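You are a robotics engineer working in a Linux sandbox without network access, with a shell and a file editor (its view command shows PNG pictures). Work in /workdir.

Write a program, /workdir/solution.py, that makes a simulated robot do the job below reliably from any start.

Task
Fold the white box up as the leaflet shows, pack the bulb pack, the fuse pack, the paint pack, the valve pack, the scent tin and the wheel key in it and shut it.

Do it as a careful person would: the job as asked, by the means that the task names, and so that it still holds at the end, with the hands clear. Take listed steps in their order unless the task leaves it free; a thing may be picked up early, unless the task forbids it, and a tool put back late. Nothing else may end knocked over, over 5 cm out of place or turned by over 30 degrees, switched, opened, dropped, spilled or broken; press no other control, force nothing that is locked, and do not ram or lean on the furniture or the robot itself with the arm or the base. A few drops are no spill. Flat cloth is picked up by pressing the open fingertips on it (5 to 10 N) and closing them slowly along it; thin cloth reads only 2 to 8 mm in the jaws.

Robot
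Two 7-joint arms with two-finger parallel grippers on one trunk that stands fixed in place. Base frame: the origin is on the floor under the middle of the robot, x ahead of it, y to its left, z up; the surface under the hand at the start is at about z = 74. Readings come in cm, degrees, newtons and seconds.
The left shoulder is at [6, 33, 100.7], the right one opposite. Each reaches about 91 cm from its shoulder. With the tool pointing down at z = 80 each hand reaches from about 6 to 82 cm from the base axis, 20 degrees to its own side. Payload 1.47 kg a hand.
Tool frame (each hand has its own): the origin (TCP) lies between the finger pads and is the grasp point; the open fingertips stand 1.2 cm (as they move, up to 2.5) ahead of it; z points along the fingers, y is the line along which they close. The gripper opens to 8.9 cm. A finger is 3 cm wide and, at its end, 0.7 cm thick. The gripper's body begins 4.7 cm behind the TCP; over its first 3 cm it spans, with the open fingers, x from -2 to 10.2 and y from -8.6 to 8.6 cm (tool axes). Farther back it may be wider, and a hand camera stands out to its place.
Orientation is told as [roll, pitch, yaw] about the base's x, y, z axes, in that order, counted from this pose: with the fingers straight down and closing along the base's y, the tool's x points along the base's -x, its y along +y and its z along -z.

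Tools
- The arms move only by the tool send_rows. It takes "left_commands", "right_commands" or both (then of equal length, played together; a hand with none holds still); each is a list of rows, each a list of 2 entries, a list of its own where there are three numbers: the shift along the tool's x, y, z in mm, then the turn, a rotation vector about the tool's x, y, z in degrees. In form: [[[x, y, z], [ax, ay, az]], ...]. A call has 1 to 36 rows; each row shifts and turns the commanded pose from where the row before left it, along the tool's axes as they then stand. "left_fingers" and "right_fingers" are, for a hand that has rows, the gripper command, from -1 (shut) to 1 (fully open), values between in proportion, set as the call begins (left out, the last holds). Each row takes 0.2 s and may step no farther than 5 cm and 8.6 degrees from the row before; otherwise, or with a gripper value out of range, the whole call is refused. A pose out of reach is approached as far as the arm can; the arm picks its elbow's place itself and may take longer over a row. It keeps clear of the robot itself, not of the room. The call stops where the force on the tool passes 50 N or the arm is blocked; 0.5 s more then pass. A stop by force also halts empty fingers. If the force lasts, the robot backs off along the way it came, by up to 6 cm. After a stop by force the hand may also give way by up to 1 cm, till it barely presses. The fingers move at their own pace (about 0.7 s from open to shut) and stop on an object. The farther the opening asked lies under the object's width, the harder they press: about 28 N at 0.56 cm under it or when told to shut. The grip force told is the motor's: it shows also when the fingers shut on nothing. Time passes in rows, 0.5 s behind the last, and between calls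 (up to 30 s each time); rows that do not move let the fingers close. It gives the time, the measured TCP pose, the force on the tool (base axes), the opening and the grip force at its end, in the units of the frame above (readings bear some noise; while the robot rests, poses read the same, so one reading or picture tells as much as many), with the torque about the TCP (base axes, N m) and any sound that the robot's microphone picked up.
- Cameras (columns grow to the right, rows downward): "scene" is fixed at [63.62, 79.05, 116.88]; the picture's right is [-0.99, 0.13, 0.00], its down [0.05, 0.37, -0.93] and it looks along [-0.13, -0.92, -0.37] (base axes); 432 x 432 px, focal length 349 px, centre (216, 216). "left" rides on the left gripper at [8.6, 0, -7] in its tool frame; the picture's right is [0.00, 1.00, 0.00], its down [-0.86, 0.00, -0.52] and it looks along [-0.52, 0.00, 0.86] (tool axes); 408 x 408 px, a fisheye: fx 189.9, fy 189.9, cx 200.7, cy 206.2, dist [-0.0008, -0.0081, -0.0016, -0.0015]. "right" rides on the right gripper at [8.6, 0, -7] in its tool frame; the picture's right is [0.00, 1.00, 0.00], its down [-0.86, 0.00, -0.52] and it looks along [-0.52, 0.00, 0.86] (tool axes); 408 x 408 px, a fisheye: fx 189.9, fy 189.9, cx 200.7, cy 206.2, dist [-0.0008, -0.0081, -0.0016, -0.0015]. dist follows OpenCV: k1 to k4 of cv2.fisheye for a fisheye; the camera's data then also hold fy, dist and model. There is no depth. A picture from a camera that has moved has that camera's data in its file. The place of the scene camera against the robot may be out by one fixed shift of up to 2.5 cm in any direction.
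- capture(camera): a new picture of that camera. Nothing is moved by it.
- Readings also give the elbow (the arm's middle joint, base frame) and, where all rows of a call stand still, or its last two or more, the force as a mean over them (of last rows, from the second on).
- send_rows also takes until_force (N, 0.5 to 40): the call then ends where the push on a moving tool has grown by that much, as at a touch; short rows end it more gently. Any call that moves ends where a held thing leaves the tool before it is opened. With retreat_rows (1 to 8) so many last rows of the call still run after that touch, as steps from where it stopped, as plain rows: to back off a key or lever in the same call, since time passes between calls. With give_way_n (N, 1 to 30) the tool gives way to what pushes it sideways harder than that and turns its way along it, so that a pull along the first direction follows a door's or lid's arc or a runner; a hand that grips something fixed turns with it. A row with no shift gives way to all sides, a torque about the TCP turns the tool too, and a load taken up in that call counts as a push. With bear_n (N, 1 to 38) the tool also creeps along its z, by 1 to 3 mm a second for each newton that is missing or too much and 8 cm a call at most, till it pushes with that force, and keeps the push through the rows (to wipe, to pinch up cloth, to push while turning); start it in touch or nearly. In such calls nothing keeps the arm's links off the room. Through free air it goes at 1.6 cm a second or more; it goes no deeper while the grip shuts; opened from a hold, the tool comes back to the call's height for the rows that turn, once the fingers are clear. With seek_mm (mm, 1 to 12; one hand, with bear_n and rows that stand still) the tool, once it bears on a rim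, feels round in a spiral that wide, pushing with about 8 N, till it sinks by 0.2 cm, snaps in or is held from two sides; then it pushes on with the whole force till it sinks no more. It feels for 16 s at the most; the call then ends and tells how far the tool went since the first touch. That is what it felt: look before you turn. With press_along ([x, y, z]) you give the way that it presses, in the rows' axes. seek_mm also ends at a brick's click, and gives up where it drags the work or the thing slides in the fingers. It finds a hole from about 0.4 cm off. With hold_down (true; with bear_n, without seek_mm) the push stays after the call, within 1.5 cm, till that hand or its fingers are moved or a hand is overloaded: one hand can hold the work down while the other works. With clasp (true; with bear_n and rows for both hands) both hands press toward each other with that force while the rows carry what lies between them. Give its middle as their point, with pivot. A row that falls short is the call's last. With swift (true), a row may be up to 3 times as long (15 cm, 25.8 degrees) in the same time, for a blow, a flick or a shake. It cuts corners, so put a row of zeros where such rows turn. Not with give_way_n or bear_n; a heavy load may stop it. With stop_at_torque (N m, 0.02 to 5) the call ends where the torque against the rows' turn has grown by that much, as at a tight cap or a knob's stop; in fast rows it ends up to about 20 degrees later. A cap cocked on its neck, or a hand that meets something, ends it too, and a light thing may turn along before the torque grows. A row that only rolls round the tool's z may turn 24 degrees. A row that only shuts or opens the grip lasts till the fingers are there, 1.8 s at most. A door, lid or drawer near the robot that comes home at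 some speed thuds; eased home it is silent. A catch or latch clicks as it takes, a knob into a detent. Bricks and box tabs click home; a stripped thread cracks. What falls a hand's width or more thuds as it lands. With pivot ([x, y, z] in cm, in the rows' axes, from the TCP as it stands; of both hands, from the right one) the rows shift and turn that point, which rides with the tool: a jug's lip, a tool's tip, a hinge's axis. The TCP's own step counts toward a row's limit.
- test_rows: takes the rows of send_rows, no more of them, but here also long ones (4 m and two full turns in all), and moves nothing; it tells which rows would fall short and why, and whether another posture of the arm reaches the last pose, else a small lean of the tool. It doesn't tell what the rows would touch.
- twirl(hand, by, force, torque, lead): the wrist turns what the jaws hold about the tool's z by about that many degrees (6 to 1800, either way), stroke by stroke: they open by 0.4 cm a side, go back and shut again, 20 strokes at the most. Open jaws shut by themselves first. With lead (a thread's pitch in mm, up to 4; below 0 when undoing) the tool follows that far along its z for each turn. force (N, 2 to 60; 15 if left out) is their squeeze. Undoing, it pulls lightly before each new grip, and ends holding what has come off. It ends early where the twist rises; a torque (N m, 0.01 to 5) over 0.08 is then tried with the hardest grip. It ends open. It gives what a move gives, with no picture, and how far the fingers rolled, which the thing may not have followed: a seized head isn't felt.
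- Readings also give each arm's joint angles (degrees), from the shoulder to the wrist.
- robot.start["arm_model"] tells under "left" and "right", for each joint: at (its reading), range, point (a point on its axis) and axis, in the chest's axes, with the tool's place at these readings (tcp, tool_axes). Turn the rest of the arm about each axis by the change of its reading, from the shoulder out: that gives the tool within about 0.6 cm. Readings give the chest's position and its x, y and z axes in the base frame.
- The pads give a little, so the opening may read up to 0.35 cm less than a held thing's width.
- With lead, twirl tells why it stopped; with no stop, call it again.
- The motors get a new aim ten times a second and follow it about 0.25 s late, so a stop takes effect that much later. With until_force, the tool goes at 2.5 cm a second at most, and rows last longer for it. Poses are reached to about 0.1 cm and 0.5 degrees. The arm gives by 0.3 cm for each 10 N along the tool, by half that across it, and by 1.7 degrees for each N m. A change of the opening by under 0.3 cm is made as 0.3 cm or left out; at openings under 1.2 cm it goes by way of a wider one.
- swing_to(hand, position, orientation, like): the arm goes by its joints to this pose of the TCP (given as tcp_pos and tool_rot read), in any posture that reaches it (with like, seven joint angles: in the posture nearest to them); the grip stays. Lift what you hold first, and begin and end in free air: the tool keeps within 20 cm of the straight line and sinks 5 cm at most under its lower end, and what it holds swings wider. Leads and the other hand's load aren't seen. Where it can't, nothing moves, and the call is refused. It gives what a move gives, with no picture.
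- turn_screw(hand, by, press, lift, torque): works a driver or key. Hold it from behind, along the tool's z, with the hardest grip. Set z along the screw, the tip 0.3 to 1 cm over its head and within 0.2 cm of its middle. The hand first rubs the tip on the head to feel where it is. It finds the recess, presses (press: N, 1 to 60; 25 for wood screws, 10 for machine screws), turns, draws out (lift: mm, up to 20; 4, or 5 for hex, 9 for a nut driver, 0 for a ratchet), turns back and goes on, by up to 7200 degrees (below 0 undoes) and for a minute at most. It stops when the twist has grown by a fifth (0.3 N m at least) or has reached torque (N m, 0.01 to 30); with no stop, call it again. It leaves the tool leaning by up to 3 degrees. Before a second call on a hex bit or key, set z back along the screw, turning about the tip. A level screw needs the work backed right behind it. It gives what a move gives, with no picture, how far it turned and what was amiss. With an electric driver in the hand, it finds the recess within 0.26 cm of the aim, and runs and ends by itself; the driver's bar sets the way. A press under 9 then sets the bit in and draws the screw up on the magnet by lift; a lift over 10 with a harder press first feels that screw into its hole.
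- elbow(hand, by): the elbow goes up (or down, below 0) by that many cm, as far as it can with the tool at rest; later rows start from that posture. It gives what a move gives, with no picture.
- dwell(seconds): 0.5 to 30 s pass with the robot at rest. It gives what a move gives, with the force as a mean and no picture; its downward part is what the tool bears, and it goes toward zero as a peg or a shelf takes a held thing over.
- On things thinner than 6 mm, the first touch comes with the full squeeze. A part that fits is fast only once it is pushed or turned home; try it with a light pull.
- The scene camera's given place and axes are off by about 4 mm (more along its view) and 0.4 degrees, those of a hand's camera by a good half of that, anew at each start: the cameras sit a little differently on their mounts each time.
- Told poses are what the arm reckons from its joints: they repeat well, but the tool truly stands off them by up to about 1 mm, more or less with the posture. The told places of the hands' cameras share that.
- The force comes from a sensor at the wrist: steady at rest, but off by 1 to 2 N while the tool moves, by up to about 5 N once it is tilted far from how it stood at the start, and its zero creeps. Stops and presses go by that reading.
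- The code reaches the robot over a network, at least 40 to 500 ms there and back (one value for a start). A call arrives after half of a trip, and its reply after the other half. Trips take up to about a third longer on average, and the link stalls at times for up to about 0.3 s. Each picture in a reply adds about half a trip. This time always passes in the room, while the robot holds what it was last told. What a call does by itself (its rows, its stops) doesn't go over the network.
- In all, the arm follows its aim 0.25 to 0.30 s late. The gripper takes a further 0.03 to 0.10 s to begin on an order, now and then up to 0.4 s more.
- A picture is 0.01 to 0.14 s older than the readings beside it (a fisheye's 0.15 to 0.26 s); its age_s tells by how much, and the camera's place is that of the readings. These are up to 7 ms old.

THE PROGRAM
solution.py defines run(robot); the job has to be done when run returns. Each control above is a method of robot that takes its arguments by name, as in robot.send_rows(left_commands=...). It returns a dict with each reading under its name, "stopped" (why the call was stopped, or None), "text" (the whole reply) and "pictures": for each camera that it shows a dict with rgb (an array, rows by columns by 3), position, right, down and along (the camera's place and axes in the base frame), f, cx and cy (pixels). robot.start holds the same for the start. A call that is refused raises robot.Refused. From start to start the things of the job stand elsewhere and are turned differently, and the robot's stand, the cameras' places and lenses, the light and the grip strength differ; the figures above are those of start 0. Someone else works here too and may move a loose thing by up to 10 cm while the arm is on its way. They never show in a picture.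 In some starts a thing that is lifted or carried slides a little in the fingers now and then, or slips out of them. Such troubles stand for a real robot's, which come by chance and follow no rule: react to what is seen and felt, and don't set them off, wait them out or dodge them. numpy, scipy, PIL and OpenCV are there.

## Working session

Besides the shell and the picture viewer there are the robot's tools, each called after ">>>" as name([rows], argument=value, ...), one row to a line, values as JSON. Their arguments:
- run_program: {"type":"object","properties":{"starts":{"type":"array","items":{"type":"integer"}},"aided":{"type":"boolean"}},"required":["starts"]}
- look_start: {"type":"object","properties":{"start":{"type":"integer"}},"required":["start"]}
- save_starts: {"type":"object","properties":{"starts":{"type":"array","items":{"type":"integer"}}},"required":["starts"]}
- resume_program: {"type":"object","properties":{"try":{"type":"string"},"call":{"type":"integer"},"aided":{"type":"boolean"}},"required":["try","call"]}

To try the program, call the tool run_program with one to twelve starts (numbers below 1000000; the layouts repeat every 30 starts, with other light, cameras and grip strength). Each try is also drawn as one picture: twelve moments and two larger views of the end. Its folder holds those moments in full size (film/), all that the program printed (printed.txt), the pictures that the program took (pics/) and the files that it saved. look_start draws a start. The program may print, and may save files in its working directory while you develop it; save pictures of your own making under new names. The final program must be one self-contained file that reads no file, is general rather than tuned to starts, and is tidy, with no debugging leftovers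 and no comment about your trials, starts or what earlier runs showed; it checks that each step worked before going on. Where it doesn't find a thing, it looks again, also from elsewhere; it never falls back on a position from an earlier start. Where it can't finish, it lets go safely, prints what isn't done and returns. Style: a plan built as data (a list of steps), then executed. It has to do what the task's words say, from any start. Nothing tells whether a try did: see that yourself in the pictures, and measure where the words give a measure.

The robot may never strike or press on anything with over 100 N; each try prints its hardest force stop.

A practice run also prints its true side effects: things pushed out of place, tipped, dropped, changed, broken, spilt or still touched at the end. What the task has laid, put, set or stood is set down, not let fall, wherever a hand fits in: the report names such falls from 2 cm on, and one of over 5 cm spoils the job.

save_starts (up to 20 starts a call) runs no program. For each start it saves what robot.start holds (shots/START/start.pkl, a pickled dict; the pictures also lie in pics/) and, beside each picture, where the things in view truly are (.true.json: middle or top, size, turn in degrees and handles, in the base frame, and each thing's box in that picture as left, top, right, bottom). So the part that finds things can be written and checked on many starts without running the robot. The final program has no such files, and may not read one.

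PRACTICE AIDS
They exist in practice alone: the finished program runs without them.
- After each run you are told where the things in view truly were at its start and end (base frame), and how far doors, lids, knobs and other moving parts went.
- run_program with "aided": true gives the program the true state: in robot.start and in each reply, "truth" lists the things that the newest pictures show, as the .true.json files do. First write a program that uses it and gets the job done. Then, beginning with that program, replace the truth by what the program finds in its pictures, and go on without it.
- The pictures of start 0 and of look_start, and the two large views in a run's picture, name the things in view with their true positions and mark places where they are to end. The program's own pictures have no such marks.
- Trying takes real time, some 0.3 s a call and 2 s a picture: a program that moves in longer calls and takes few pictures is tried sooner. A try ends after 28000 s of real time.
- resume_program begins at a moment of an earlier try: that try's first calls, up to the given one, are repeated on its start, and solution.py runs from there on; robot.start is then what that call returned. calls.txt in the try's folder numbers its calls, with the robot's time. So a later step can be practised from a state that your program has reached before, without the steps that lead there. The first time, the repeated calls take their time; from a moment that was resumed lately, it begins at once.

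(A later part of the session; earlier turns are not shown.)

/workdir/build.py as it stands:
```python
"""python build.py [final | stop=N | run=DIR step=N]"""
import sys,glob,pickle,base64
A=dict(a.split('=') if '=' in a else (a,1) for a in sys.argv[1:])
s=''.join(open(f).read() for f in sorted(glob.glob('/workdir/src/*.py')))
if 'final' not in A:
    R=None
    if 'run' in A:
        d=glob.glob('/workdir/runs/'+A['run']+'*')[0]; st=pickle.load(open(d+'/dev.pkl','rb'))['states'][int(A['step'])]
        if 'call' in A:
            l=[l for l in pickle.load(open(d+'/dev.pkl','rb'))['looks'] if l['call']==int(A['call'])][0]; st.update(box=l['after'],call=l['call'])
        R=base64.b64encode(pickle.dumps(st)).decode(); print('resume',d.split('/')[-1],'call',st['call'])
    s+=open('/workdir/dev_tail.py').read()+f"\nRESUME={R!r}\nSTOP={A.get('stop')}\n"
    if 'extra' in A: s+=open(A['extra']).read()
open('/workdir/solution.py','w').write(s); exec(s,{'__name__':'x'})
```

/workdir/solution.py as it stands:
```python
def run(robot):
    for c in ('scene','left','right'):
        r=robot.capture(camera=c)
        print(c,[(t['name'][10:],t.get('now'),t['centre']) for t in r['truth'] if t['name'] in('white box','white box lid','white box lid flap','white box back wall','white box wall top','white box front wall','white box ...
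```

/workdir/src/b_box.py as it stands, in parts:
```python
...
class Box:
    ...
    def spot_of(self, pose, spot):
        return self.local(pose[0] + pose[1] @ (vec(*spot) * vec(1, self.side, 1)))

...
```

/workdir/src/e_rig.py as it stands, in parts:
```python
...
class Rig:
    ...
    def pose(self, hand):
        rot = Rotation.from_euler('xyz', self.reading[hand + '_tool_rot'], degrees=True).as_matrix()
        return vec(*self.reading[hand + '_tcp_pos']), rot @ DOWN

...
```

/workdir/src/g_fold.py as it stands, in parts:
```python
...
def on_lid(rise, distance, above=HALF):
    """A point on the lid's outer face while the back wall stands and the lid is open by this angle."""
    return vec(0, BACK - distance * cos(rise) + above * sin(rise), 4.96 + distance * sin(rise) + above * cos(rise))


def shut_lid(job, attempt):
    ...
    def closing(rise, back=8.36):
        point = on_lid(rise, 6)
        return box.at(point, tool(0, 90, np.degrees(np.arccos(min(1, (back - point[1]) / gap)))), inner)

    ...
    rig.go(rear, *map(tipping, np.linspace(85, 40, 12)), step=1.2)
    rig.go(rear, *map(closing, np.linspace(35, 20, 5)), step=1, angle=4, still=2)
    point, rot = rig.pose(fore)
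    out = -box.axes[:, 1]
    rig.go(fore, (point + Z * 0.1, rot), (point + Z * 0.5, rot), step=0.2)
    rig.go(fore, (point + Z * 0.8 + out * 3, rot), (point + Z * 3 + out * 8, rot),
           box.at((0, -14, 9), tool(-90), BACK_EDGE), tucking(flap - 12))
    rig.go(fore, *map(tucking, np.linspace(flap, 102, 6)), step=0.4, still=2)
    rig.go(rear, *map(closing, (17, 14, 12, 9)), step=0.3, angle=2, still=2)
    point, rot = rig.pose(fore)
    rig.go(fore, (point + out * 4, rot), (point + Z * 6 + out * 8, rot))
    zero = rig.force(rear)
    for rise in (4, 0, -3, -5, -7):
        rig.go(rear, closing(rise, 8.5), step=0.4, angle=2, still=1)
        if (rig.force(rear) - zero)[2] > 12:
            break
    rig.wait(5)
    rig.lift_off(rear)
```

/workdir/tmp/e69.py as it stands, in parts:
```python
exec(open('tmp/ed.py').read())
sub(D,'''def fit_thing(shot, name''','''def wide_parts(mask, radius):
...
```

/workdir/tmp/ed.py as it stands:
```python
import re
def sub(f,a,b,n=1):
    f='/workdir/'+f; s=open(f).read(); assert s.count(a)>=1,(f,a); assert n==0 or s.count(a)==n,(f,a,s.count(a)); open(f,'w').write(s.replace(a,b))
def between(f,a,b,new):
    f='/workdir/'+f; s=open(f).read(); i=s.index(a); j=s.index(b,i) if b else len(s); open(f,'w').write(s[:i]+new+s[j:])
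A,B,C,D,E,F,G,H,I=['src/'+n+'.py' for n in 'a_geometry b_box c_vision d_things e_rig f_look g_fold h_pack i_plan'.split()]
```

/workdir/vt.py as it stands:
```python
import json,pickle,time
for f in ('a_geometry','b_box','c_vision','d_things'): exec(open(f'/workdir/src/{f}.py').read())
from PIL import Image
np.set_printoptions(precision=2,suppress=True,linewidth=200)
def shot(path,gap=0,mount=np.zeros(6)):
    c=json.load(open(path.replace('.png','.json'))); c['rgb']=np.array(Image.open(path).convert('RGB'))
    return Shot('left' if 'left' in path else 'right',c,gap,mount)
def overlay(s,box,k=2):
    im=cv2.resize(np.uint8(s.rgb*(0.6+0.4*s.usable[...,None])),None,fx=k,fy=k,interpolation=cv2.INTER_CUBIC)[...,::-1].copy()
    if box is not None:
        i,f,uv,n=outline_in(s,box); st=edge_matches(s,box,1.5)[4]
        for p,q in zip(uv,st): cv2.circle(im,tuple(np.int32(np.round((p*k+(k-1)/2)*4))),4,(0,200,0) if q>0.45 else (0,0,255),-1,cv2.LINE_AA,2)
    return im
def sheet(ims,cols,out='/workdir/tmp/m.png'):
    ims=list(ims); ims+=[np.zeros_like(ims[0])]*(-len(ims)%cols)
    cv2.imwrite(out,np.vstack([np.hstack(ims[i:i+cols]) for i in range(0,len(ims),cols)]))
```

```bash
cd /workdir; python tmp/sh.py 068; ls runs | tail -20; cat dev_tail.py; grep -n -A32 -- '--- 22 shut' runs/068*start47/log.txt | cut -c1-200 | head -80
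```

```text
41 #0 err [-0.1  -0.01] FL56/56.4 W93/None 89/89.4 bu-2.4 | c20 7.25 4.7 | tuck -8.46 -3.7 | 6.54:6 6.19:3 5.86:2 5.60:3 5.44:4 LID=95/95
42 #0 err [-0.12  0.12] FL58/57.8 W94/92.6 85/89.8 bu-2.2 | c20 7.15 4.6 | tuck -8.45 -3.1 | 6.47:5 6.04:2 5.71:2 5.44:3 5.28:4 LID=94/94
43 #0 err [-0.08 -0.09] FL54/55.9 W95/93.6 84/90.0 bu-2.3 | c20 7.13 4.5 | tuck -8.44 -3.3 | 6.53:6 6.15:3 5.67:2 5.54:3 5.36:4 LID=87/95
45 #0 err [-0.04  0.08] FL56/58.0 W92/None 121/89.3 bu-2.1 | c20 7.22 3.8 | tuck -8.44 -3.0 | 6.59:6 6.15:3 5.79:2 5.52:4 5.36:4 LID=92/93
46 #0 err [-0.09  0.07] FL56/56.0 W93/None 83/89.5 bu-2.4 | c20 7.13 2.7 | tuck -8.40 -3.0 | 6.48:4 6.11:2 5.64:1 5.43:3 5.27:3 LID=94/95
47 #0 err [-0.07  0.07] FL59/58.9 W92/90.3 83/89.8 bu-2.4 | c20 7.27 2.4 | tuck -8.37 -2.2 | 6.79:5 6.87:10 6.85:17 6.81:21 13.00:1 LID=49/48
47 #1 err [-0.06  0.03] FL60/62.4 W91/90.3 82/89.7 bu-2.5 | c20 7.35 7.3 | tuck -8.37 -1.8 | 6.69:9 6.32:6 5.97:6 5.69:7 5.56:8 LID=94/93
48 #0 err [-0.19  0.16] FL58/57.3 W94/92.5 85/89.6 bu-2.6 | c20 7.23 4.4 | tuck -8.42 -2.9 | 6.57:5 6.09:3 5.75:2 5.57:4 5.35:5 LID=95/95
50 #0 err [-0.1  -0.12] FL55/56.9 W96/94.0 85/89.7 bu-2.7 | c20 7.37 0.8 | tuck -8.56 -2.3 | 6.82:4 6.90:8 6.85:13 6.82:18 12.08:-0 LID=46/47
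50 #1 err [-0.17 -0.14] FL62/58.3 W96/None 85/89.7 bu-2.7 | c20 7.41 5.8 | tuck -8.40 -2.4 | 6.64:5 6.28:3 5.89:2 5.58:2 5.47:3 LID=93/95
51 #0 err [ 0.03 -0.07] FL56/56.9 W93/92.6 89/89.6 bu-2.5 | c20 7.14 1.6 | tuck -8.46 -2.0 | 6.56:4 6.34:3 5.85:3 5.50:3 5.35:4 LID=94/95
52 #0 err [-0.14  0.07] FL57/57.2 W94/None 84/89.2 bu-2.2 | c20 7.22 4.0 | tuck -8.40 -2.5 | 6.60:6 6.16:3 5.66:1 5.54:3 5.33:4 LID=95/95
54 #0 err [-0.12  0.19] FL58/58.0 W93/None 84/89.5 bu-2.3 | c20 7.19 1.0 | tuck -8.43 -3.2 | 6.62:3 6.16:1 5.89:2 5.56:2 5.43:3 LID=94/94
061_start36
062_start36
063_start36
064_start36
065_start36
066_start36
067_start36
068_start41
068_start42
068_start43
068_start45
068_start46
068_start47
068_start48
068_start50
068_start51
068_start52
068_start53
068_start54
069_start47


# ======================= DEV =======================
import pickle, base64, time as _time
np.set_printoptions(precision=2, suppress=True, linewidth=200)
SH = {'base': 'B', 'front wall': 'FW', 'wall top': 'WT', 'inner wall': 'IW', 'back wall': 'BW', 'lid': 'LID', 'flap': 'FL', 'far side': 'fS', 'near side': 'nS', 'far front ear': 'fFE', 'near front ear': 'nFE', 'far back ear': 'fBE', 'near back ear': 'nBE', 'far wing': 'fW', 'near wing': 'nW'}
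class Spy:
    def __init__(s, robot):
        s.r, s.n, s.start, s.Refused = robot, 0, robot.start, robot.Refused
        s.T, s.fresh, s.log, s.t, s.looks = {}, {}, [], 0, []
        s.eat(robot.start)
    def eat(s, r):
        for t in r.get('truth', []): s.T[t['name']] = t; s.fresh[t['name']] = s.n
        s.t = r.get('t', s.t)
    def __getattr__(s, name):
        def call(**kw):
            r = getattr(s.r, name)(**kw); s.n += 1; s.eat(r)
            msg = ' / '.join(l for l in r['text'].split('\n') if not l.startswith(('t:', 'left_', 'right_', 'chest', 'stops so far', 'left joints allow', 'right joints allow', 'picture')))
            if name != 'capture':
                s.log.append(f"{s.n} t={s.t:.0f} " + ' | '.join(f"{h[0]}{'*' if h + '_commands' in kw else ''} p{r[h+'_tcp_pos']} F{r[h+'_contact_force']} g{r[h+'_finger_gap']}/{r[h+'_grip_force']}" for h in SIGN) + ' ' + msg[:250] + ' ## ' + name + ' '.join(f" {h[0]}J{[round(q) for q in r[h + '_joint angles']]} E{[round(q) for q in r[h + '_elbow']]}" for h in SIGN))
                if msg and 'left the tool' not in msg and not ('until_force' in kw and ('as much as was asked' in msg or 'no touch' in msg) and ' / ' not in msg): s.note('  !! %d %s' % (s.n, msg[:200]))
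            else: s.log.append(f"{s.n} capture {kw}"); s.caps.append(s.n)
            return r
        return call
    def note(s, text): s.log.append(text); s.notes.append(text)
    notes = []; caps = []
def true_folds(spy, box):
    out = {}
    for n in NAMES[1:]:
        k = n.replace('far', 'right' if box.side > 0 else 'left').replace('near', 'left' if box.side > 0 else 'right').replace('wing', 'lid wing').replace('flap', 'lid flap')
        if 'white box ' + k in spy.T and spy.fresh['white box ' + k] >= spy.caps[-2]: out[n] = spy.T['white box ' + k]['now']
    return out
_last = {}
def changed(n, seen, true):
    old = _last.get(n, (0, 0)); new = (seen, old[1] if true is None else true)
    if abs(new[0] - old[0]) > 3 or abs(new[1] - old[1]) > 3: _last[n] = new; return True
def report(job, spy):
    b = job.box
    if b is None: return ''
    t = true_folds(spy, b); s = ''
    if 'white box' in spy.T:
        w = spy.T['white box']; e = b.centre[:2] - w['centre'][:2]; s = 'ERR%s %.1f tilt%s ' % (e, wrap(b.lid - 90 - w['yaw']), w['tilt']) if norm(e) > 0.25 or w['tilt'] else ''
    return '(%.1f %.1f %.1f) ' % (b.centre[0] - job.edge, b.centre[1], b.lid) + s + ' '.join(f"{SH[n]}={b.folds[n]:.0f}" + (f"/{t[n]:.0f}" if n in t else '') for n in NAMES[1:] if (b.folds[n] > 3 or abs(t.get(n, 0)) > 3) and changed(n, b.folds[n], t.get(n)))
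_look, _play = look, box_views
def box_views(job, *a):
    shots = _play(job, *a); job.last_shots = shots; job.last_caps = job.rig.robot.caps[-2:]; return shots
def run(robot):
    spy = Spy(robot); job = Job(spy); first = 0; states = {}; job.last_shots = []
    if RESUME:
        st = pickle.loads(base64.b64decode(RESUME)); first = st['step']
        job.edge, job.marks, job.rig.mounts, job.bare = st['edge'], st['marks'], st['mounts'], np.unpackbits(st['bare'])[:job.bare.size].reshape(job.bare.shape) > 0
        job.box = Box(*st['box']); job.things = {t[0]: Thing(*t) for t in st['things']}; job.packed = {t if isinstance(t, str) else t[0] for t in st['packed']}
    else: withdraw(job)
    def wrapped(step, number):
        def act(job, attempt):
            if number not in states and job.box:
                states[number] = dict(step=number, call=spy.n, edge=job.edge, marks=set(job.marks), mounts=dict(job.rig.mounts), bare=np.packbits(job.bare), box=(*job.box.centre[:2], job.box.lid, dict(job.box.folds)), things=[tuple(t) for t in job.things.values()], packed=list(job.packed))
            spy.log.append(f'--- {number} {step.what} #{attempt}')
            try: step.act(job, attempt)
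            except Trouble as e: spy.note(f'  TROUBLE at {spy.n}: {e}'); raise
        def observe(job):
            before = job.box; job.last_shots = []
            try: step.observe(job)
            except Trouble as e: spy.note(f'  TROUBLE (look) at {spy.n}: {e}'); raise
            finally:
                if job.last_shots and before: spy.looks.append(dict(step=number, what=step.what, caps=job.last_caps, packed=list(job.packed), call=spy.n, before=(*before.centre[:2], before.lid, dict(before.folds)), after=(*job.box.centre[:2], job.box.lid, dict(job.box.folds)), truth=true_folds(spy, job.box), T=dict(spy.T), mounts=dict(job.rig.mounts), edge=job.edge, hands=[s.hand for s in job.last_shots]))
                ag = ' ag%.2f ' % agreement(job.last_shots, job.box) if job.last_shots else ' '
                spy.note(f'[{number} c{spy.n} t{spy.t:.0f}] {step.what[:20]}{ag}' + report(job, spy) + ('' if not job.packed else ' in:' + ','.join(n[0] for n in job.packed)))
        return step._replace(act=act, observe=observe, needs=[wrapped(n, number) for n in step.needs])
    result = 'ALL DONE'
    import builtins; out = builtins.print; globals()['print'] = lambda *a: None
    try:
        for number, step in list(enumerate(PLAN))[first:STOP]:
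            if not carry_out(job, wrapped(step, number)): result = f'FAILED at {number} {step.what}'; break
        if STOP is None: withdraw(job)
    except Exception:
        import traceback; result = traceback.format_exc()
    open('notes.txt', 'w').write('\n'.join(spy.notes + [result]) + '\n'); open('log.txt', 'w').write('\n'.join(spy.log) + '\n')
    pickle.dump(dict(states=states, looks=spy.looks), open('dev.pkl', 'wb'))
    out(result, 't=%.0f' % spy.t, 'troubles', sum('TROUBLE' in n for n in spy.notes))
597:--- 22 shut the lid #0
598-536 t=1180 l* p[48.08, 26.97, 88.29] F[2.0, -0.8, 1.1] g6.81/0.0 | r p[45.99, -21.99, 105.0] F[-0.1, 0.3, -0.6] g0.0/20.0  ## send_rows lJ[8, 9, -23, 130, 55, 72, -48] E[16, 34, 129]  rJ[14, -13, 
599-537 t=1182 l* p[48.12, 18.38, 81.46] F[1.8, -0.8, 1.1] g6.81/0.0 | r p[46.0, -21.98, 105.0] F[-0.2, 0.3, -0.7] g0.0/20.1  ## send_rows lJ[14, 17, -15, 132, 69, 60, -54] E[19, 31, 127]  rJ[14, -12,
600-538 t=1185 l p[48.12, 18.37, 81.55] F[1.9, -0.9, 0.8] g6.81/0.0 | r* p[47.62, -18.27, 83.18] F[-0.1, 0.5, -0.2] g0.0/20.4  ## send_rows lJ[14, 17, -15, 132, 69, 60, -54] E[19, 31, 127]  rJ[14, 13,
601-539 t=1187 l p[48.11, 18.36, 81.55] F[2.0, -1.1, 0.8] g6.81/0.1 | r* p[47.65, -18.29, 81.13] F[-0.1, 0.4, 1.2] g0.0/20.0 stopped in row 1 (right hand): the force on the tool changed by as much as 
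602-540 t=1188 l p[48.1, 18.36, 81.55] F[1.7, -0.8, 1.0] g6.81/0.0 | r* p[47.66, -18.29, 80.97] F[0.3, 0.8, 11.1] g0.0/20.5  ## send_rows lJ[14, 17, -15, 132, 69, 60, -54] E[19, 31, 127]  rJ[13, 16, -
603-541 t=1189 l p[48.1, 18.36, 81.55] F[1.6, -1.0, 1.0] g6.81/0.0 | r* p[47.65, -18.29, 80.95] F[1.7, 2.0, 12.8] g0.0/20.0  ## send_rows lJ[14, 17, -15, 132, 69, 60, -54] E[19, 31, 127]  rJ[13, 16, -
604-542 capture {'camera': 'left'}
605-543 capture {'camera': 'right'}
606-544 t=1193 l* p[48.01, 3.32, 87.69] F[1.9, 0.2, 0.8] g6.81/0.0 | r p[47.65, -18.3, 80.95] F[1.8, 2.1, 12.7] g0.0/20.6  ## send_rows lJ[25, 11, -5, 130, 75, 49, -37] E[16, 29, 128]  rJ[13, 16, -13,
607-545 t=1196 l* p[47.93, -2.56, 83.41] F[2.2, 1.3, 1.5] g6.81/0.1 | r p[47.64, -18.3, 80.95] F[1.8, 2.0, 12.7] g0.0/20.3  ## send_rows lJ[33, 19, -1, 123, 70, 36, -27] E[18, 25, 127]  rJ[13, 16, -13
608-546 t=1199 l* p[48.02, -2.49, 81.27] F[0.3, 0.9, 2.4] g6.81/0.1 | r p[47.64, -18.3, 80.95] F[1.7, 1.9, 12.8] g0.0/19.6  ## send_rows lJ[38, 21, -3, 122, 59, 31, -16] E[18, 24, 126]  rJ[13, 16, -13
609-547 t=1201 l p[48.07, -2.53, 81.41] F[0.3, 1.1, 4.0] g6.84/0.9 | r* p[47.56, -18.25, 81.43] F[0.2, -0.6, -0.9] g0.0/20.7  ## send_rows lJ[37, 21, -3, 122, 60, 31, -16] E[18, 24, 126]  rJ[13, 15, -
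610-548 t=1207 l p[48.06, -2.5, 81.31] F[1.4, -0.4, 2.3] g6.84/0.6 | r* p[47.63, -20.32, 83.85] F[-0.1, 0.7, -0.3] g0.0/19.9  ## send_rows lJ[38, 21, -3, 122, 59, 31, -16] E[18, 24, 126]  rJ[27, 5, -1
611-549 t=1210 l p[48.09, -2.48, 81.44] F[0.4, 1.0, 4.8] g6.87/1.6 | r* p[47.64, -17.44, 81.8] F[-0.7, -2.2, -0.5] g0.0/20.4  ## send_rows lJ[37, 21, -3, 122, 60, 31, -16] E[18, 24, 126]  rJ[28, 9, -8
612-550 t=1212 l* p[48.08, -2.81, 80.79] F[1.6, 0.8, 5.1] g6.87/1.4 | r p[47.66, -17.48, 81.81] F[-0.1, -1.8, -1.5] g0.0/20.2  ## send_rows lJ[41, 22, -5, 120, 51, 30, -7] E[18, 23, 126]  rJ[28, 9, -8
613-551 t=1214 l p[48.07, -2.8, 80.75] F[1.4, 0.9, 4.9] g6.87/2.0 | r* p[47.45, -25.53, 87.86] F[0.0, 0.3, -0.6] g0.0/20.2  ## send_rows lJ[41, 22, -5, 120, 51, 30, -7] E[18, 23, 126]  rJ[23, -2, -12,
614-552 t=1216 l* p[48.08, -3.01, 80.87] F[-1.8, 1.1, 10.4] g7.08/5.7 | r p[47.44, -25.49, 87.81] F[0.0, 0.5, -0.5] g0.0/20.2  ## send_rows lJ[45, 23, -8, 119, 44, 31, 1] E[18, 22, 126]  rJ[23, -2, -1
615-553 t=1217 l* p[48.15, -3.09, 80.85] F[-3.7, 3.2, 16.8] g7.11/9.7 | r p[47.43, -25.48, 87.82] F[-0.1, 0.4, -0.7] g0.0/19.8  ## send_rows lJ[45, 23, -8, 119, 43, 31, 1] E[18, 22, 126]  rJ[23, -2, -
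616-554 t=1219 l* p[48.16, -3.13, 80.81] F[-4.6, 3.7, 21.1] g7.2/11.9 | r p[47.43, -25.48, 87.83] F[0.0, 0.3, -0.7] g0.0/20.1  ## send_rows lJ[45, 23, -8, 119, 43, 31, 1] E[18, 22, 126]  rJ[23, -2, -1
617-555 t=1224 l p[48.2, -3.13, 80.8] F[-3.9, 3.4, 20.3] g7.2/11.7 | r p[47.43, -25.48, 87.83] F[-0.2, 0.4, -0.6] g0.0/19.7  ## dwell lJ[45, 23, -8, 119, 43, 31, 1] E[18, 22, 126]  rJ[23, -2, -12, 135
618-556 t=1226 l* p[48.35, -3.0, 87.0] F[1.1, -0.7, 1.1] g6.75/0.1 | r p[47.46, -25.48, 87.81] F[0.0, 0.5, -0.5] g0.0/20.5 stopped in row 3 (left hand): the held thing left the tool; the commanded pos
619-557 t=1230 l* p[43.33, 17.97, 100.02] F[0.1, -1.0, 0.4] g0.0/19.2 | r* p[42.18, -10.97, 91.0] F[0.0, 0.5, -0.2] g0.0/20.7  ## send_rows lJ[38, -15, -15, 126, -4, 68, 25] E[5, 36, 130]  rJ[36, -5, 
620-558 capture {'camera': 'right'}
621-559 capture {'camera': 'left'}
622-560 t=1244 l* p[44.58, 25.37, 100.03] F[0.3, -1.1, 0.7] g0.0/18.9 | r* p[42.71, -18.84, 91.0] F[-0.2, 0.4, -0.3] g0.0/20.3  ## send_rows lJ[40, -18, -26, 128, -8, 68, -8] E[4, 38, 130]  rJ[36, -11
623-561 capture {'camera': 'right'}
624-562 capture {'camera': 'left'}
625-563 t=1246 l* p[44.52, 25.41, 105.02] F[0.4, -1.2, 0.3] g0.0/18.9 | r p[42.7, -18.83, 91.02] F[-0.2, 0.5, -0.4] g0.0/19.8  ## send_rows lJ[40, -19, -24, 120, -8, 77, -8] E[4, 38, 130]  rJ[36, -11,
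626-564 t=1247 l p[46.04, 22.0, 105.06] F[0.2, -1.0, 0.3] g0.0/18.6 | r p[42.71, -18.84, 91.02] F[0.1, 0.5, -0.5] g0.0/20.2  ## swing_to lJ[15, -12, 0, 116, 0, 76, 15] E[5, 33, 130]  rJ[36, -11, -15, 
627-565 t=1266 l* p[44.46, 14.1, 99.99] F[0.3, -1.0, 0.3] g0.0/18.6 | r* p[43.08, -7.6, 91.0] F[0.0, 0.4, -0.1] g0.0/19.9  ## send_rows lJ[17, -9, 8, 122, 2, 67, 49] E[6, 32, 130]  rJ[35, 0, -1, 127, 
628-566 capture {'camera': 'right'}
629-567 capture {'camera': 'left'}
--
631:--- 22 shut the lid #1
632-568 t=1296 l* p[48.47, 26.7, 88.17] F[2.0, -1.2, 1.3] g6.81/0.1 | r p[43.08, -7.6, 91.01] F[-0.1, 0.3, -0.1] g0.0/20.1  ## send_rows lJ[8, 10, -22, 128, 55, 72, -49] E[16, 34, 129]  rJ[35, 0, -1, 
633-569 t=1297 l* p[48.35, 16.64, 83.21] F[2.2, -1.0, 1.1] g6.81/0.2 | r p[43.09, -7.59, 91.02] F[-0.1, 0.3, -0.2] g0.0/20.2  ## send_rows lJ[15, 15, -14, 132, 68, 60, -50] E[18, 31, 128]  rJ[35, 0, -
634-570 t=1302 l p[48.35, 16.67, 83.25] F[2.1, -1.2, 1.0] g6.81/0.0 | r* p[47.63, -18.66, 83.13] F[0.0, 0.5, 0.0] g0.0/20.1  ## send_rows lJ[15, 15, -14, 132, 68, 60, -50] E[18, 31, 128]  rJ[32, 14, -
635-571 t=1304 l p[48.35, 16.67, 83.25] F[2.2, -1.1, 1.2] g6.81/0.0 | r* p[47.67, -18.63, 81.1] F[0.0, 0.0, 1.1] g0.0/19.9 stopped in row 1 (right hand): the force on the tool changed by as much as wa
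636-572 t=1305 l p[48.34, 16.67, 83.25] F[2.1, -1.4, 1.3] g6.81/0.2 | r* p[47.63, -18.66, 80.98] F[1.4, 1.9, 10.5] g0.0/19.3  ## send_rows lJ[15, 15, -14, 132, 68, 60, -50] E[18, 31, 128]  rJ[33, 18, 
637-573 t=1306 l p[48.34, 16.67, 83.26] F[2.2, -1.3, 1.1] g6.81/0.0 | r* p[47.64, -18.66, 80.93] F[1.3, 1.3, 14.5] g0.0/19.8  ## send_rows lJ[15, 15, -14, 132, 68, 60, -50] E[18, 31, 128]  rJ[33, 18, 
638-574 capture {'camera': 'left'}
639-575 capture {'camera': 'right'}
640-576 t=1310 l* p[48.09, 3.01, 87.51] F[2.4, -1.2, 1.0] g6.81/0.0 | r p[47.64, -18.66, 80.93] F[1.2, 1.6, 14.7] g0.0/20.1  ## send_rows lJ[25, 12, -4, 129, 75, 49, -38] E[16, 29, 128]  rJ[33, 18, -3
641-577 t=1313 l* p[48.07, -2.92, 83.31] F[3.1, -0.2, 3.7] g6.87/0.2 | r p[47.64, -18.67, 80.93] F[1.3, 1.3, 14.5] g0.0/19.4  ## send_rows lJ[33, 20, -1, 122, 70, 36, -27] E[18, 25, 127]  rJ[33, 18, -
642-578 t=1316 l* p[48.01, -2.81, 81.35] F[0.7, 0.7, 7.3] g6.96/1.2 | r p[47.64, -18.68, 80.92] F[1.5, 1.1, 14.1] g0.0/19.8  ## send_rows lJ[37, 22, -3, 121, 60, 32, -17] E[19, 24, 126]  rJ[33, 18, -3
643-579 t=1318 l p[48.02, -2.8, 81.4] F[-0.3, 1.5, 9.0] g6.99/1.9 | r* p[47.6, -18.77, 81.36] F[0.2, -2.1, -1.3] g0.0/20.5  ## send_rows lJ[37, 22, -3, 121, 60, 32, -17] E[19, 24, 126]  rJ[33, 18, -35
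644-580 t=1323 l p[48.03, -2.82, 81.17] F[2.1, -0.5, 4.4] g6.96/1.1 | r* p[47.58, -20.55, 83.79] F[-0.1, 0.4, -0.5] g0.0/20.0  ## send_rows lJ[38, 22, -3, 121, 60, 32, -17] E[19, 24, 126]  rJ[48, 6, -
645-581 t=1327 l p[48.04, -2.7, 81.26] F[0.3, 1.9, 6.9] g6.99/1.4 | r* p[47.64, -17.7, 81.72] F[-0.2, -1.8, -0.1] g0.0/20.4  ## send_rows lJ[37, 22, -3, 121, 60, 32, -17] E[19, 24, 126]  rJ[54, 11, -3
646-582 t=1329 l* p[48.04, -3.07, 80.69] F[0.0, 1.7, 8.8] g7.08/3.9 | r p[47.66, -17.76, 81.72] F[-0.2, -2.4, 0.0] g0.0/20.1  ## send_rows lJ[41, 23, -5, 120, 51, 31, -8] E[18, 23, 126]  rJ[54, 11, -3
647-583 t=1330 l p[48.04, -3.09, 80.64] F[0.5, 1.8, 7.9] g7.08/2.9 | r* p[47.39, -25.81, 87.8] F[0.1, 0.2, -0.2] g0.0/20.1  ## send_rows lJ[41, 23, -5, 120, 51, 31, -8] E[18, 23, 126]  rJ[50, -3, -40,
648-584 t=1332 l* p[48.06, -3.19, 80.32] F[1.1, 0.5, 6.5] g7.08/2.6 | r p[47.42, -25.79, 87.75] F[0.1, 0.2, -0.4] g0.0/20.2  ## send_rows lJ[45, 24, -8, 118, 43, 31, 1] E[18, 22, 125]  rJ[50, -2, -40,
649-585 t=1333 l* p[48.06, -3.31, 79.97] F[0.8, 0.3, 6.3] g7.08/2.8 | r p[47.42, -25.79, 87.75] F[-0.1, 0.2, -0.4] g0.0/19.8  ## send_rows lJ[46, 24, -8, 118, 43, 31, 1] E[18, 22, 125]  rJ[50, -2, -40
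650-586 t=1334 l* p[48.07, -3.3, 79.69] F[1.7, -0.1, 7.0] g7.11/2.4 | r p[47.42, -25.79, 87.75] F[0.0, 0.2, -0.3] g0.0/20.2  ## send_rows lJ[45, 25, -8, 118, 43, 30, 1] E[18, 22, 125]  rJ[50, -2, -40,
651-587 t=1336 l* p[48.07, -3.3, 79.56] F[1.6, -0.4, 7.5] g7.11/2.7 | r p[47.42, -25.79, 87.75] F[0.0, 0.1, -0.4] g0.0/20.0  ## send_rows lJ[45, 25, -8, 118, 44, 30, 0] E[18, 21, 125]  rJ[50, -2, -40,
652-588 t=1337 l* p[48.07, -3.3, 79.39] F[0.6, -0.5, 9.6] g7.2/3.5 | r p[47.41, -25.79, 87.76] F[0.0, 0.3, -0.3] g0.0/20.1  ## send_rows lJ[44, 25, -7, 118, 45, 30, -1] E[19, 22, 125]  rJ[50, -2, -40,
653-589 t=1343 l p[48.07, -3.29, 79.39] F[0.5, -0.2, 9.9] g7.2/4.1 | r p[47.41, -25.79, 87.76] F[0.0, 0.3, -0.4] g0.0/20.5  ## dwell lJ[44, 25, -7, 118, 45, 30, -1] E[19, 22, 125]  rJ[50, -2, -40, 135
654-590 t=1344 l* p[48.09, -3.25, 86.62] F[1.3, -1.1, 1.4] g6.84/0.5 | r p[47.42, -25.79, 87.75] F[0.0, 0.3, -0.3] g0.0/19.8 stopped in row 3 (left hand): the held thing left the tool; the commanded p
655-591 t=1349 l* p[43.75, 17.81, 100.0] F[0.3, -1.1, 0.4] g0.0/21.3 | r* p[42.14, -11.33, 91.04] F[0.1, 0.1, -0.4] g0.0/19.9  ## send_rows lJ[38, -14, -15, 126, -4, 68, 24] E[5, 35, 130]  rJ[64, -6, 
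656-592 capture {'camera': 'right'}
657-593 capture {'camera': 'left'}
658-594 t=1351 l p[43.76, 17.8, 99.99] F[0.2, -1.1, 0.2] g0.0/21.0 | r* p[42.18, -11.3, 104.99] F[-0.2, 0.2, -0.5] g0.0/20.4  ## send_rows lJ[38, -14, -15, 126, -4, 68, 24] E[5, 35, 130]  rJ[66, -13, 
659-595 t=1353 l p[43.75, 17.8, 99.99] F[0.1, -1.2, 0.4] g0.0/21.1 | r p[45.99, -22.01, 104.98] F[-0.2, 0.2, -0.4] g0.0/20.1  ## swing_to lJ[38, -14, -15, 126, -4, 68, 24] E[5, 35, 130]  rJ[15, -13, 0
660-[22 c595 t1353] shut the lid ag0.89 (11.7 -9.3 89.0) BW=89/89 LID=94/93 FL=63/87 fBE=84 in:s,w,b,p,v,f
661-596 t=1363 l* p[43.71, 17.79, 104.94] F[0.4, -1.4, 0.1] g0.0/21.4 | r p[45.99, -21.99, 105.0] F[-0.1, 0.2, -0.4] g0.0/20.4  ## send_rows lJ[41, -15, -17, 118, -4, 76, 25] E[5, 36, 130]  rJ[15, -13
662-597 t=1365 l p[46.02, 22.02, 105.06] F[0.6, -1.3, 0.3] g0.0/21.2 | r p[45.99, -21.99, 105.01] F[-0.1, 0.3, -0.3] g0.0/19.9  ## swing_to lJ[15, -13, 0, 117, 0, 76, 15] E[5, 33, 130]  rJ[15, -13, 0,
663-598 t=1366 l p[46.01, 22.01, 105.07] F[0.8, -1.0, 0.3] g0.0/21.5 | r* p[45.99, -21.99, 105.01] F[-0.1, 0.3, -0.3] g0.0/20.3  ## send_rows lJ[15, -13, 0, 117, 0, 76, 15] E[5, 33, 130]  rJ[15, -13, 
```

```bash
cd /workdir; python - <<'EOF'
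exec(open('tmp/ed.py').read())
sub(G,"""    rig.go(rear, *map(closing, (17, 14, 12, 9)), step=0.3, angle=2, still=2)
""","""    rig.go(rear, *map(closing, (17, 14, 12, 9)), step=0.3, angle=2, still=2)
    for rise in (7, 5, 3):                     # till the flap's tip is well down behind the front wall
        if box.spot_of(rig.pose(rear), inner)[2] > on_lid(10, 6)[2]:
            rig.go(rear, closing(rise), step=0.3, angle=2, still=2)
""",1)
sub(G,"for rise in (4, 0, -3, -5, -7):","for rise in (3, 0, -3, -5, -7):",1)
EOF
python build.py run=068_start47 step=22
```

```text
resume 068_start47 call 535
```

>>> resume_program(try="068_start47", call=535, aided=true)

```text
start 47: the program ran to its end; ended at 1247 s after 34 calls; force stops 0; side effects: none; picture: runs/070_start47/film.png
truly, at the start (base frame, cm): white box middle [57.1, -9.1, 74.1], turned 31.0 degrees; bulb pack middle [53.9, -38.1, 75.7], turned -122.0 degrees; white box inside top [57.0, -9.0, 74.3], turned 31.0 degrees; fuse pack middle [45.3, -31.7, 75.0], turned 96.0 degrees; paint pack middle [69.3, -34.8, 75.3], turned -9.0 degrees; valve pack middle [56.6, 30.2, 75.1], turned -1.0 degrees; scent tin middle [40.8, 29.9, 75.3], turned -3.0 degrees; wheel key middle [66.6, 34.1, 75.8], turned 120.0 degrees; white box lid flap middle [41.7, 16.9, 74.1], turned to 0.0 degrees (shut 90.0, open 0.0); white box lid middle [46.6, 8.6, 74.1], turned to -0.0 degrees (shut 90.0, open 0.0); white box right lid wing middle [56.4, 14.8, 74.1], turned to 0.0 degrees (shut 90.0, open 0.0); white box left lid wing middle [36.5, 3.0, 74.1], turned to 0.0 degrees (shut 90.0, open 0.0); white box left side middle [46.3, -15.5, 74.1], turned to 0.0 degrees (shut 90.0, open 0.0);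 white box back wall middle [51.7, 0.0, 74.1], turned to -0.0 degrees (shut 90.0, open 0.0); white box left front ear middle [51.8, -24.8, 74.1], turned to -0.0 degrees (shut 90.0, open 0.0); white box left back ear middle [41.0, -6.5, 74.1], turned to 0.0 degrees (shut 90.0, open 0.0)
truly, at the end (base frame, cm): white box inside top [47.7, -8.9, 74.3], turned 0.0 degrees; white box wall top middle [47.7, -16.9, 79.0], turned to 88.6 degrees (shut 90.0, open 0.0); white box front wall middle [47.7, -17.2, 76.6], turned to 89.4 degrees (shut 90.0, open 0.0); white box inner wall middle [47.7, -16.5, 76.6], turned to 90.5 degrees (shut 90.0, open 0.0); white box lid flap middle [47.7, -16.0, 76.4], turned to 85.0 degrees (shut 90.0, open 0.0); white box lid middle [47.7, -8.3, 78.7], turned to 94.7 degrees (shut 90.0, open 0.0); white box left lid wing middle [38.0, -8.5, 76.8], turned to 89.6 degrees (shut 90.0, open 0.0); white box left side middle [37.5, -9.0, 76.6], turned to 89.6 degrees (shut 90.0, open 0.0); white box right lid wing middle [57.4, -8.6, 76.8], turned to 90.1 degrees (shut 90.0, open 0.0); white box right side middle [57.9, -9.1, 76.6], turned to 89.6 degrees (shut 90.0, open 0.0); white box back wall middle [47.8, -0.8, 76.6], turned to 87.5 degrees (shut 90.0, open 0.0)
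truly, parts that move: white box lid flap turns from 90 (shut) to 0 (open) degrees: 0 at the start, 0 to 107.3 on the way, 85 at the end; white box lid turns from 90 (shut) to 0 (open) degrees: -0 at the start, -1.5 to 94.7 on the way, 94.7 at the end; white box right lid wing turns from 90 (shut) to 0 (open) degrees: 0 at the start, 0 to 151.2 on the way, 90.1 at the end; white box left lid wing turns from 90 (shut) to 0 (open) degrees: 0 at the start, 0 to 150.2 on the way, 89.6 at the end; white box left side turns from 90 (shut) to 0 (open) degrees: 0 at the start, 0 to 138 on the way, 89.6 at the end; white box back wall turns from 90 (shut) to 0 (open) degrees: -0 at the start, -1.6 to 90.5 on the way, 87.5 at the end; white box left front ear turns from 90 (shut) to 0 (open) degrees: -0 at the start, -7.2 to 139.9 on the way, 89.6 at the end; white box left back ear turns from 90 (shut) to 0 (open) degrees: 0 at the start, -7.1 to 142.8 on the way, 89.5 at the end
ALL DONE t=1247 troubles 0
```

```bash
cd /workdir; grep -A22 -- '--- 22 shut' runs/070*/log.txt | sed 's/ ## .*//' | cut -c1-150 | tail -12; python build.py run=068_start50 step=22
```

```text
11 t=1194 l* p[47.95, -2.41, 81.19] F[0.5, 1.2, 5.3] g6.87/1.8 | r p[47.61, -18.32, 80.95] F[1.8, 1.5, 12.5] g0.0/20.2 
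12 t=1196 l p[47.92, -2.47, 81.27] F[0.6, 1.4, 6.2] g6.87/1.6 | r* p[47.61, -18.4, 81.38] F[0.4, -1.4, -1.4] g0.0/20.2 
13 t=1202 l p[47.88, -2.51, 81.1] F[1.7, -0.1, 2.1] g6.81/0.7 | r* p[47.65, -20.36, 83.9] F[-0.2, 0.3, -0.5] g0.0/19.9 
14 t=1206 l p[47.91, -2.52, 81.21] F[0.5, 1.2, 4.3] g6.87/1.7 | r* p[47.67, -17.51, 81.79] F[-0.1, -2.1, -0.5] g0.0/20.0 
15 t=1208 l* p[47.92, -2.95, 80.58] F[0.2, 1.0, 5.8] g6.87/2.0 | r p[47.66, -17.54, 81.78] F[-0.3, -2.1, -1.7] g0.0/20.5 
16 t=1209 l* p[47.95, -2.88, 80.45] F[-0.6, 1.3, 6.1] g6.93/1.5 | r p[47.67, -17.55, 81.79] F[-0.2, -2.3, -0.5] g0.0/19.7 
17 t=1210 l* p[47.96, -2.87, 80.23] F[0.2, 1.2, 5.9] g6.93/2.8 | r p[47.68, -17.55, 81.75] F[-0.3, -2.8, -0.5] g0.0/20.0 
18 t=1212 l p[47.95, -2.84, 80.02] F[1.6, 0.3, 2.9] g6.84/0.7 | r* p[47.48, -25.6, 87.77] F[-0.1, 0.2, -0.4] g0.0/20.4 
19 t=1213 l* p[47.96, -2.93, 80.06] F[1.0, 0.3, 3.0] g6.84/0.6 | r p[47.52, -25.56, 87.74] F[-0.1, 0.4, -0.5] g0.0/20.3 
20 t=1214 l* p[47.92, -2.96, 79.76] F[1.1, 0.4, 2.5] g6.84/0.2 | r p[47.51, -25.56, 87.74] F[-0.1, 0.4, -0.5] g0.0/19.8 
21 t=1216 l* p[47.92, -2.97, 79.54] F[0.9, -0.1, 4.6] g6.84/1.1 | r p[47.51, -25.56, 87.75] F[0.1, 0.2, -0.5] g0.0/20.0 
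22 t=1217 l* p[47.95, -3.02, 79.35] F[0.7, 0.0, 4.5] g6.84/1.0 | r p[47.51, -25.56, 87.74] F[-0.1, 0.3, -0.6] g0.0/20.3 
resume 068_start50 call 491
```

>>> resume_program(try="068_start50", call=491, aided=true)

```text
start 50: the program ran to its end; ended at 1088 s after 34 calls; force stops 0; side effects: none; picture: runs/071_start50/film.png
truly, at the start (base frame, cm): white box middle [55.2, 11.7, 74.1], turned 166.0 degrees; bulb pack middle [75.0, -25.7, 75.7], turned -14.0 degrees; white box inside top [55.1, 11.5, 74.3], turned 166.0 degrees; fuse pack middle [57.4, -32.2, 75.0], turned -117.0 degrees; paint pack middle [71.1, -14.0, 75.3], turned -140.0 degrees; valve pack middle [54.5, 45.8, 75.1], turned 66.0 degrees; scent tin middle [71.7, 43.4, 75.3], turned 128.0 degrees; wheel key middle [69.4, 33.8, 75.8], turned -59.0 degrees
truly, at the end (base frame, cm): white box inside top [47.8, 8.9, 74.3], turned -180.0 degrees; white box wall top middle [47.8, 16.9, 79.0], turned to 88.8 degrees (shut 90.0, open 0.0); white box front wall middle [47.8, 17.3, 76.6], turned to 89.4 degrees (shut 90.0, open 0.0); white box inner wall middle [47.8, 16.5, 76.6], turned to 90.3 degrees (shut 90.0, open 0.0); white box lid flap middle [47.8, 16.1, 76.4], turned to 85.0 degrees (shut 90.0, open 0.0); white box lid middle [47.8, 8.4, 78.6], turned to 94.7 degrees (shut 90.0, open 0.0); white box right side middle [37.6, 9.0, 76.6], turned to 89.6 degrees (shut 90.0, open 0.0); white box left lid wing middle [57.4, 8.6, 76.8], turned to 93.2 degrees (shut 90.0, open 0.0); white box left side middle [58.0, 9.1, 76.6], turned to 89.6 degrees (shut 90.0, open 0.0); white box back wall middle [47.8, 0.8, 76.6], turned to 87.5 degrees (shut 90.0,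 open 0.0)
truly, parts that move: white box right front ear turns from 90 (shut) to 0 (open) degrees: -0 at the start, -9 to 139.2 on the way, 89.6 at the end; white box right side turns from 90 (shut) to 0 (open) degrees: 0 at the start, 0 to 138.8 on the way, 89.6 at the end; white box front wall turns from 90 (shut) to 0 (open) degrees: -0 at the start, -0 to 90.6 on the way, 89.4 at the end; white box wall top turns from 90 (shut) to 0 (open) degrees: -0 at the start, -0 to 97.9 on the way, 88.8 at the end; white box inner wall turns from 90 (shut) to 0 (open) degrees: 0 at the start, 0 to 109.2 on the way, 90.3 at the end; white box right back ear turns from 90 (shut) to 0 (open) degrees: 0 at the start, -9 to 142.8 on the way, 89.5 at the end; white box back wall turns from 90 (shut) to 0 (open) degrees: -0 at the start, -0.4 to 90.5 on the way, 87.5 at the end; white box left front ear turns from 90 (shut) to 0 (open) degrees: -0 at the start, -10.6 to 139.4 on the way, 89.6 at the end
ALL DONE t=1088 troubles 0
```

```bash
cd /workdir; grep -A22 -- '--- 22 shut' runs/071*/log.txt | sed 's/ ## .*//' | cut -c1-150 | tail -12; grep -n -B14 -A6 'TROUBLE at 427' runs/068_start46/log.txt | sed 's/ ## .*//' | cut -c1-260
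```

```text
11 t=1038 l p[47.89, 18.43, 80.92] F[-0.8, -1.5, 15.1] g0.0/21.0 | r* p[47.83, 2.43, 81.15] F[-1.2, -1.1, 3.0] g6.84/1.2 
12 t=1040 l* p[47.91, 18.36, 81.39] F[-0.9, 0.7, -1.0] g0.0/21.1 | r p[47.84, 2.49, 81.26] F[-1.8, -1.5, 4.9] g6.89/2.1 
13 t=1046 l* p[47.94, 20.47, 84.18] F[-0.6, -0.6, 0.9] g0.0/21.0 | r p[47.84, 2.51, 81.05] F[-0.3, -0.1, 0.9] g6.84/0.5 
14 t=1049 l* p[47.88, 17.42, 81.78] F[-0.8, 2.1, 0.8] g0.0/21.6 | r p[47.84, 2.49, 81.14] F[-0.5, -1.3, 2.0] g6.84/0.7 
15 t=1051 l p[47.89, 17.46, 81.76] F[-0.7, 1.9, -0.3] g0.0/21.2 | r* p[47.87, 2.86, 80.55] F[-1.9, -1.3, 4.9] g6.93/1.9 
16 t=1052 l p[47.89, 17.47, 81.76] F[-0.7, 2.0, -0.4] g0.0/21.3 | r* p[47.88, 2.85, 80.43] F[-2.0, -1.7, 5.1] g6.93/2.5 
17 t=1054 l p[47.88, 17.48, 81.73] F[-0.8, 2.6, -0.6] g0.0/21.7 | r* p[47.88, 2.9, 80.3] F[-2.2, -1.6, 6.0] g6.93/2.5 
18 t=1055 l* p[47.91, 22.62, 83.34] F[-0.4, -0.5, 0.8] g0.0/20.8 | r p[47.9, 2.81, 80.08] F[-0.3, -0.8, 1.2] g6.84/0.3 stopped in row 3 (right hand): 
19 t=1056 l p[47.92, 22.62, 83.36] F[-0.5, -0.6, 0.8] g0.0/21.5 | r* p[47.86, 2.91, 80.25] F[-1.3, -0.7, 2.5] g6.84/0.8 
20 t=1057 l p[47.92, 22.62, 83.36] F[-0.3, -0.6, 0.6] g0.0/21.3 | r* p[47.9, 2.95, 79.89] F[-0.8, -0.3, 2.4] g6.84/1.0 
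21 t=1058 l p[47.92, 22.62, 83.36] F[-0.3, -0.4, 0.9] g0.0/20.8 | r* p[47.88, 3.0, 79.59] F[-0.6, 0.6, 2.1] g6.84/1.0 
22 t=1059 l p[47.91, 22.62, 83.36] F[-0.5, -0.7, 0.8] g0.0/20.8 | r* p[47.91, 2.99, 79.44] F[-1.3, 0.6, 3.1] g6.84/1.1 
462-416 t=978 l* p[48.1, 18.1, 100.0] F[-0.5, 0.4, -0.4] g0.0/17.1 | r* p[47.2, -10.85, 90.96] F[-0.1, -0.2, 0.0] g0.0/16.8 
463-417 capture {'camera': 'right'}
464-418 capture {'camera': 'left'}
465-[15 c418 t978] pull the box onto th ag0.63 (11.6 -9.1 89.9) 
466---- 16 pack the bulb pack #0
467-419 t=982 l* p[41.93, 42.13, 100.98] F[-0.5, 0.2, -0.4] g0.0/17.8 | r p[47.2, -10.89, 90.98] F[0.1, -0.3, 0.1] g0.0/16.6 
468-420 t=986 l p[41.95, 42.11, 100.98] F[-0.5, 0.4, -0.2] g0.0/17.4 | r* p[63.41, -35.02, 86.97] F[0.1, -0.1, 0.0] g6.19/0.0 
469-421 capture {'camera': 'right'}
470-422 t=990 l p[41.96, 42.1, 100.98] F[-0.7, 0.4, -0.3] g0.0/17.2 | r* p[72.37, -35.4, 82.03] F[0.0, -0.3, 0.1] g6.19/0.0 
471-423 t=992 l p[41.95, 42.11, 100.98] F[-0.6, 0.4, -0.3] g0.0/16.8 | r* p[72.31, -35.37, 77.66] F[0.0, -0.4, 0.1] g6.19/0.2 
472-424 t=995 l p[41.95, 42.1, 100.98] F[-0.7, 0.4, -0.3] g0.0/17.0 | r* p[72.31, -35.38, 77.68] F[0.0, -0.3, 0.2] g3.76/9.8 
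473-425 t=997 l p[41.95, 42.1, 100.98] F[-0.7, 0.5, -0.3] g0.0/17.3 | r* p[72.31, -35.4, 81.94] F[-0.1, -0.3, -0.5] g3.72/11.4 
474-426 t=1002 l p[41.95, 42.11, 100.98] F[-0.5, 0.5, -0.3] g0.0/17.1 | r* p[58.35, -11.49, 84.47] F[-0.1, -0.2, -0.4] g3.72/11.8 
475-427 t=1005 l p[41.95, 42.1, 100.98] F[-0.4, 0.6, -0.2] g0.0/16.4 | r* p[58.46, -11.5, 79.72] F[-0.1, -0.3, -0.2] g3.76/11.5 stopped in row 2 (right hand): the force on the tool changed by as much as was asked; the commanded pose now lies on the row's line,
476:  TROUBLE at 427: the place for a thing is not free
477-428 t=1010 l p[41.95, 42.11, 100.98] F[-0.7, 0.6, -0.3] g0.0/17.4 | r* p[72.16, -35.55, 80.04] F[0.1, -0.1, -0.1] g3.76/11.4 
478-429 t=1012 l p[41.95, 42.1, 100.98] F[-0.5, 0.5, -0.3] g0.0/16.9 | r* p[72.2, -35.6, 79.31] F[-0.1, -0.3, -0.2] g3.76/11.4 stopped in row 1 (right hand): the force on the tool changed by as much as was asked; the commanded pose now lies on the row's line, 
479-430 t=1014 l p[41.95, 42.1, 100.98] F[-0.7, 0.6, -0.2] g0.0/16.9 | r* p[72.12, -35.54, 79.3] F[-0.1, -0.3, 0.0] g4.81/0.1 
480-431 t=1015 l p[41.96, 42.1, 100.98] F[-0.5, 0.5, -0.3] g0.0/17.5 | r* p[71.99, -35.52, 88.29] F[0.2, -0.2, -0.1] g4.77/0.0 
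481-432 t=1017 l* p[41.95, 42.1, 100.98] F[-0.6, 0.5, -0.5] g0.0/17.4 | r p[72.02, -35.51, 88.29] F[0.2, -0.4, 0.0] g4.77/0.2 
482-433 t=1018 l p[41.95, 42.1, 100.98] F[-0.7, 0.6, -0.2] g0.0/17.3 | r* p[72.02, -35.5, 88.3] F[0.1, -0.3, 0.0] g4.77/0.0 
```

```bash
cd /workdir; ls start0/pics tmp | head -120; cat start0/pics/000_scene.json | head -c 1500
```

```text
start0/pics:
000_left.json
000_left.png
000_right.json
000_right.png
000_scene.json
000_scene.png

tmp:
a.png
all.txt
avg.py
b.png
b014.png
b016.png
b018.png
d_old.py
e40.py
e41.py
e42.py
e43.py
e44.py
e63.py
e63b.py
e63c.py
e64.py
e65.py
e66.py
e69.py
ed.py
f53.py
fr.py
inb.pkl
inb.py
m.png
m0.png
m1.png
ms.py
ms2.py
ms3.py
reg.py
s0_left.png
s0_right.png
s0_scene.png
sh.py
src_bak1
src_bak2
src_bak3
src_bak4
src_bak5
t1.py
t10.py
t11.py
t12.py
t13.py
t14.py
t15.py
t16.py
t17.py
t18.py
t19.py
t2.py
t20.py
t21.py
t22.py
t23.py
t24.py
t3.py
t30.pkl
t30.py
t31.py
t32.py
t33.py
t34.py
t4.py
t5.py
t6.py
t7.py
t8.py
t9.py
tin.py
x1.py
x2.py
x3.py
x_body.py
x_drop.py
{"position": [63.62, 79.05, 116.88], "right": [-0.9909, 0.1348, 0.0], "down": [0.0504, 0.3704, -0.9275], "along": [-0.1251, -0.919, -0.3738], "f": 348.8, "cx": 216.0, "cy": 216.0, "age_s": 0.107}
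```

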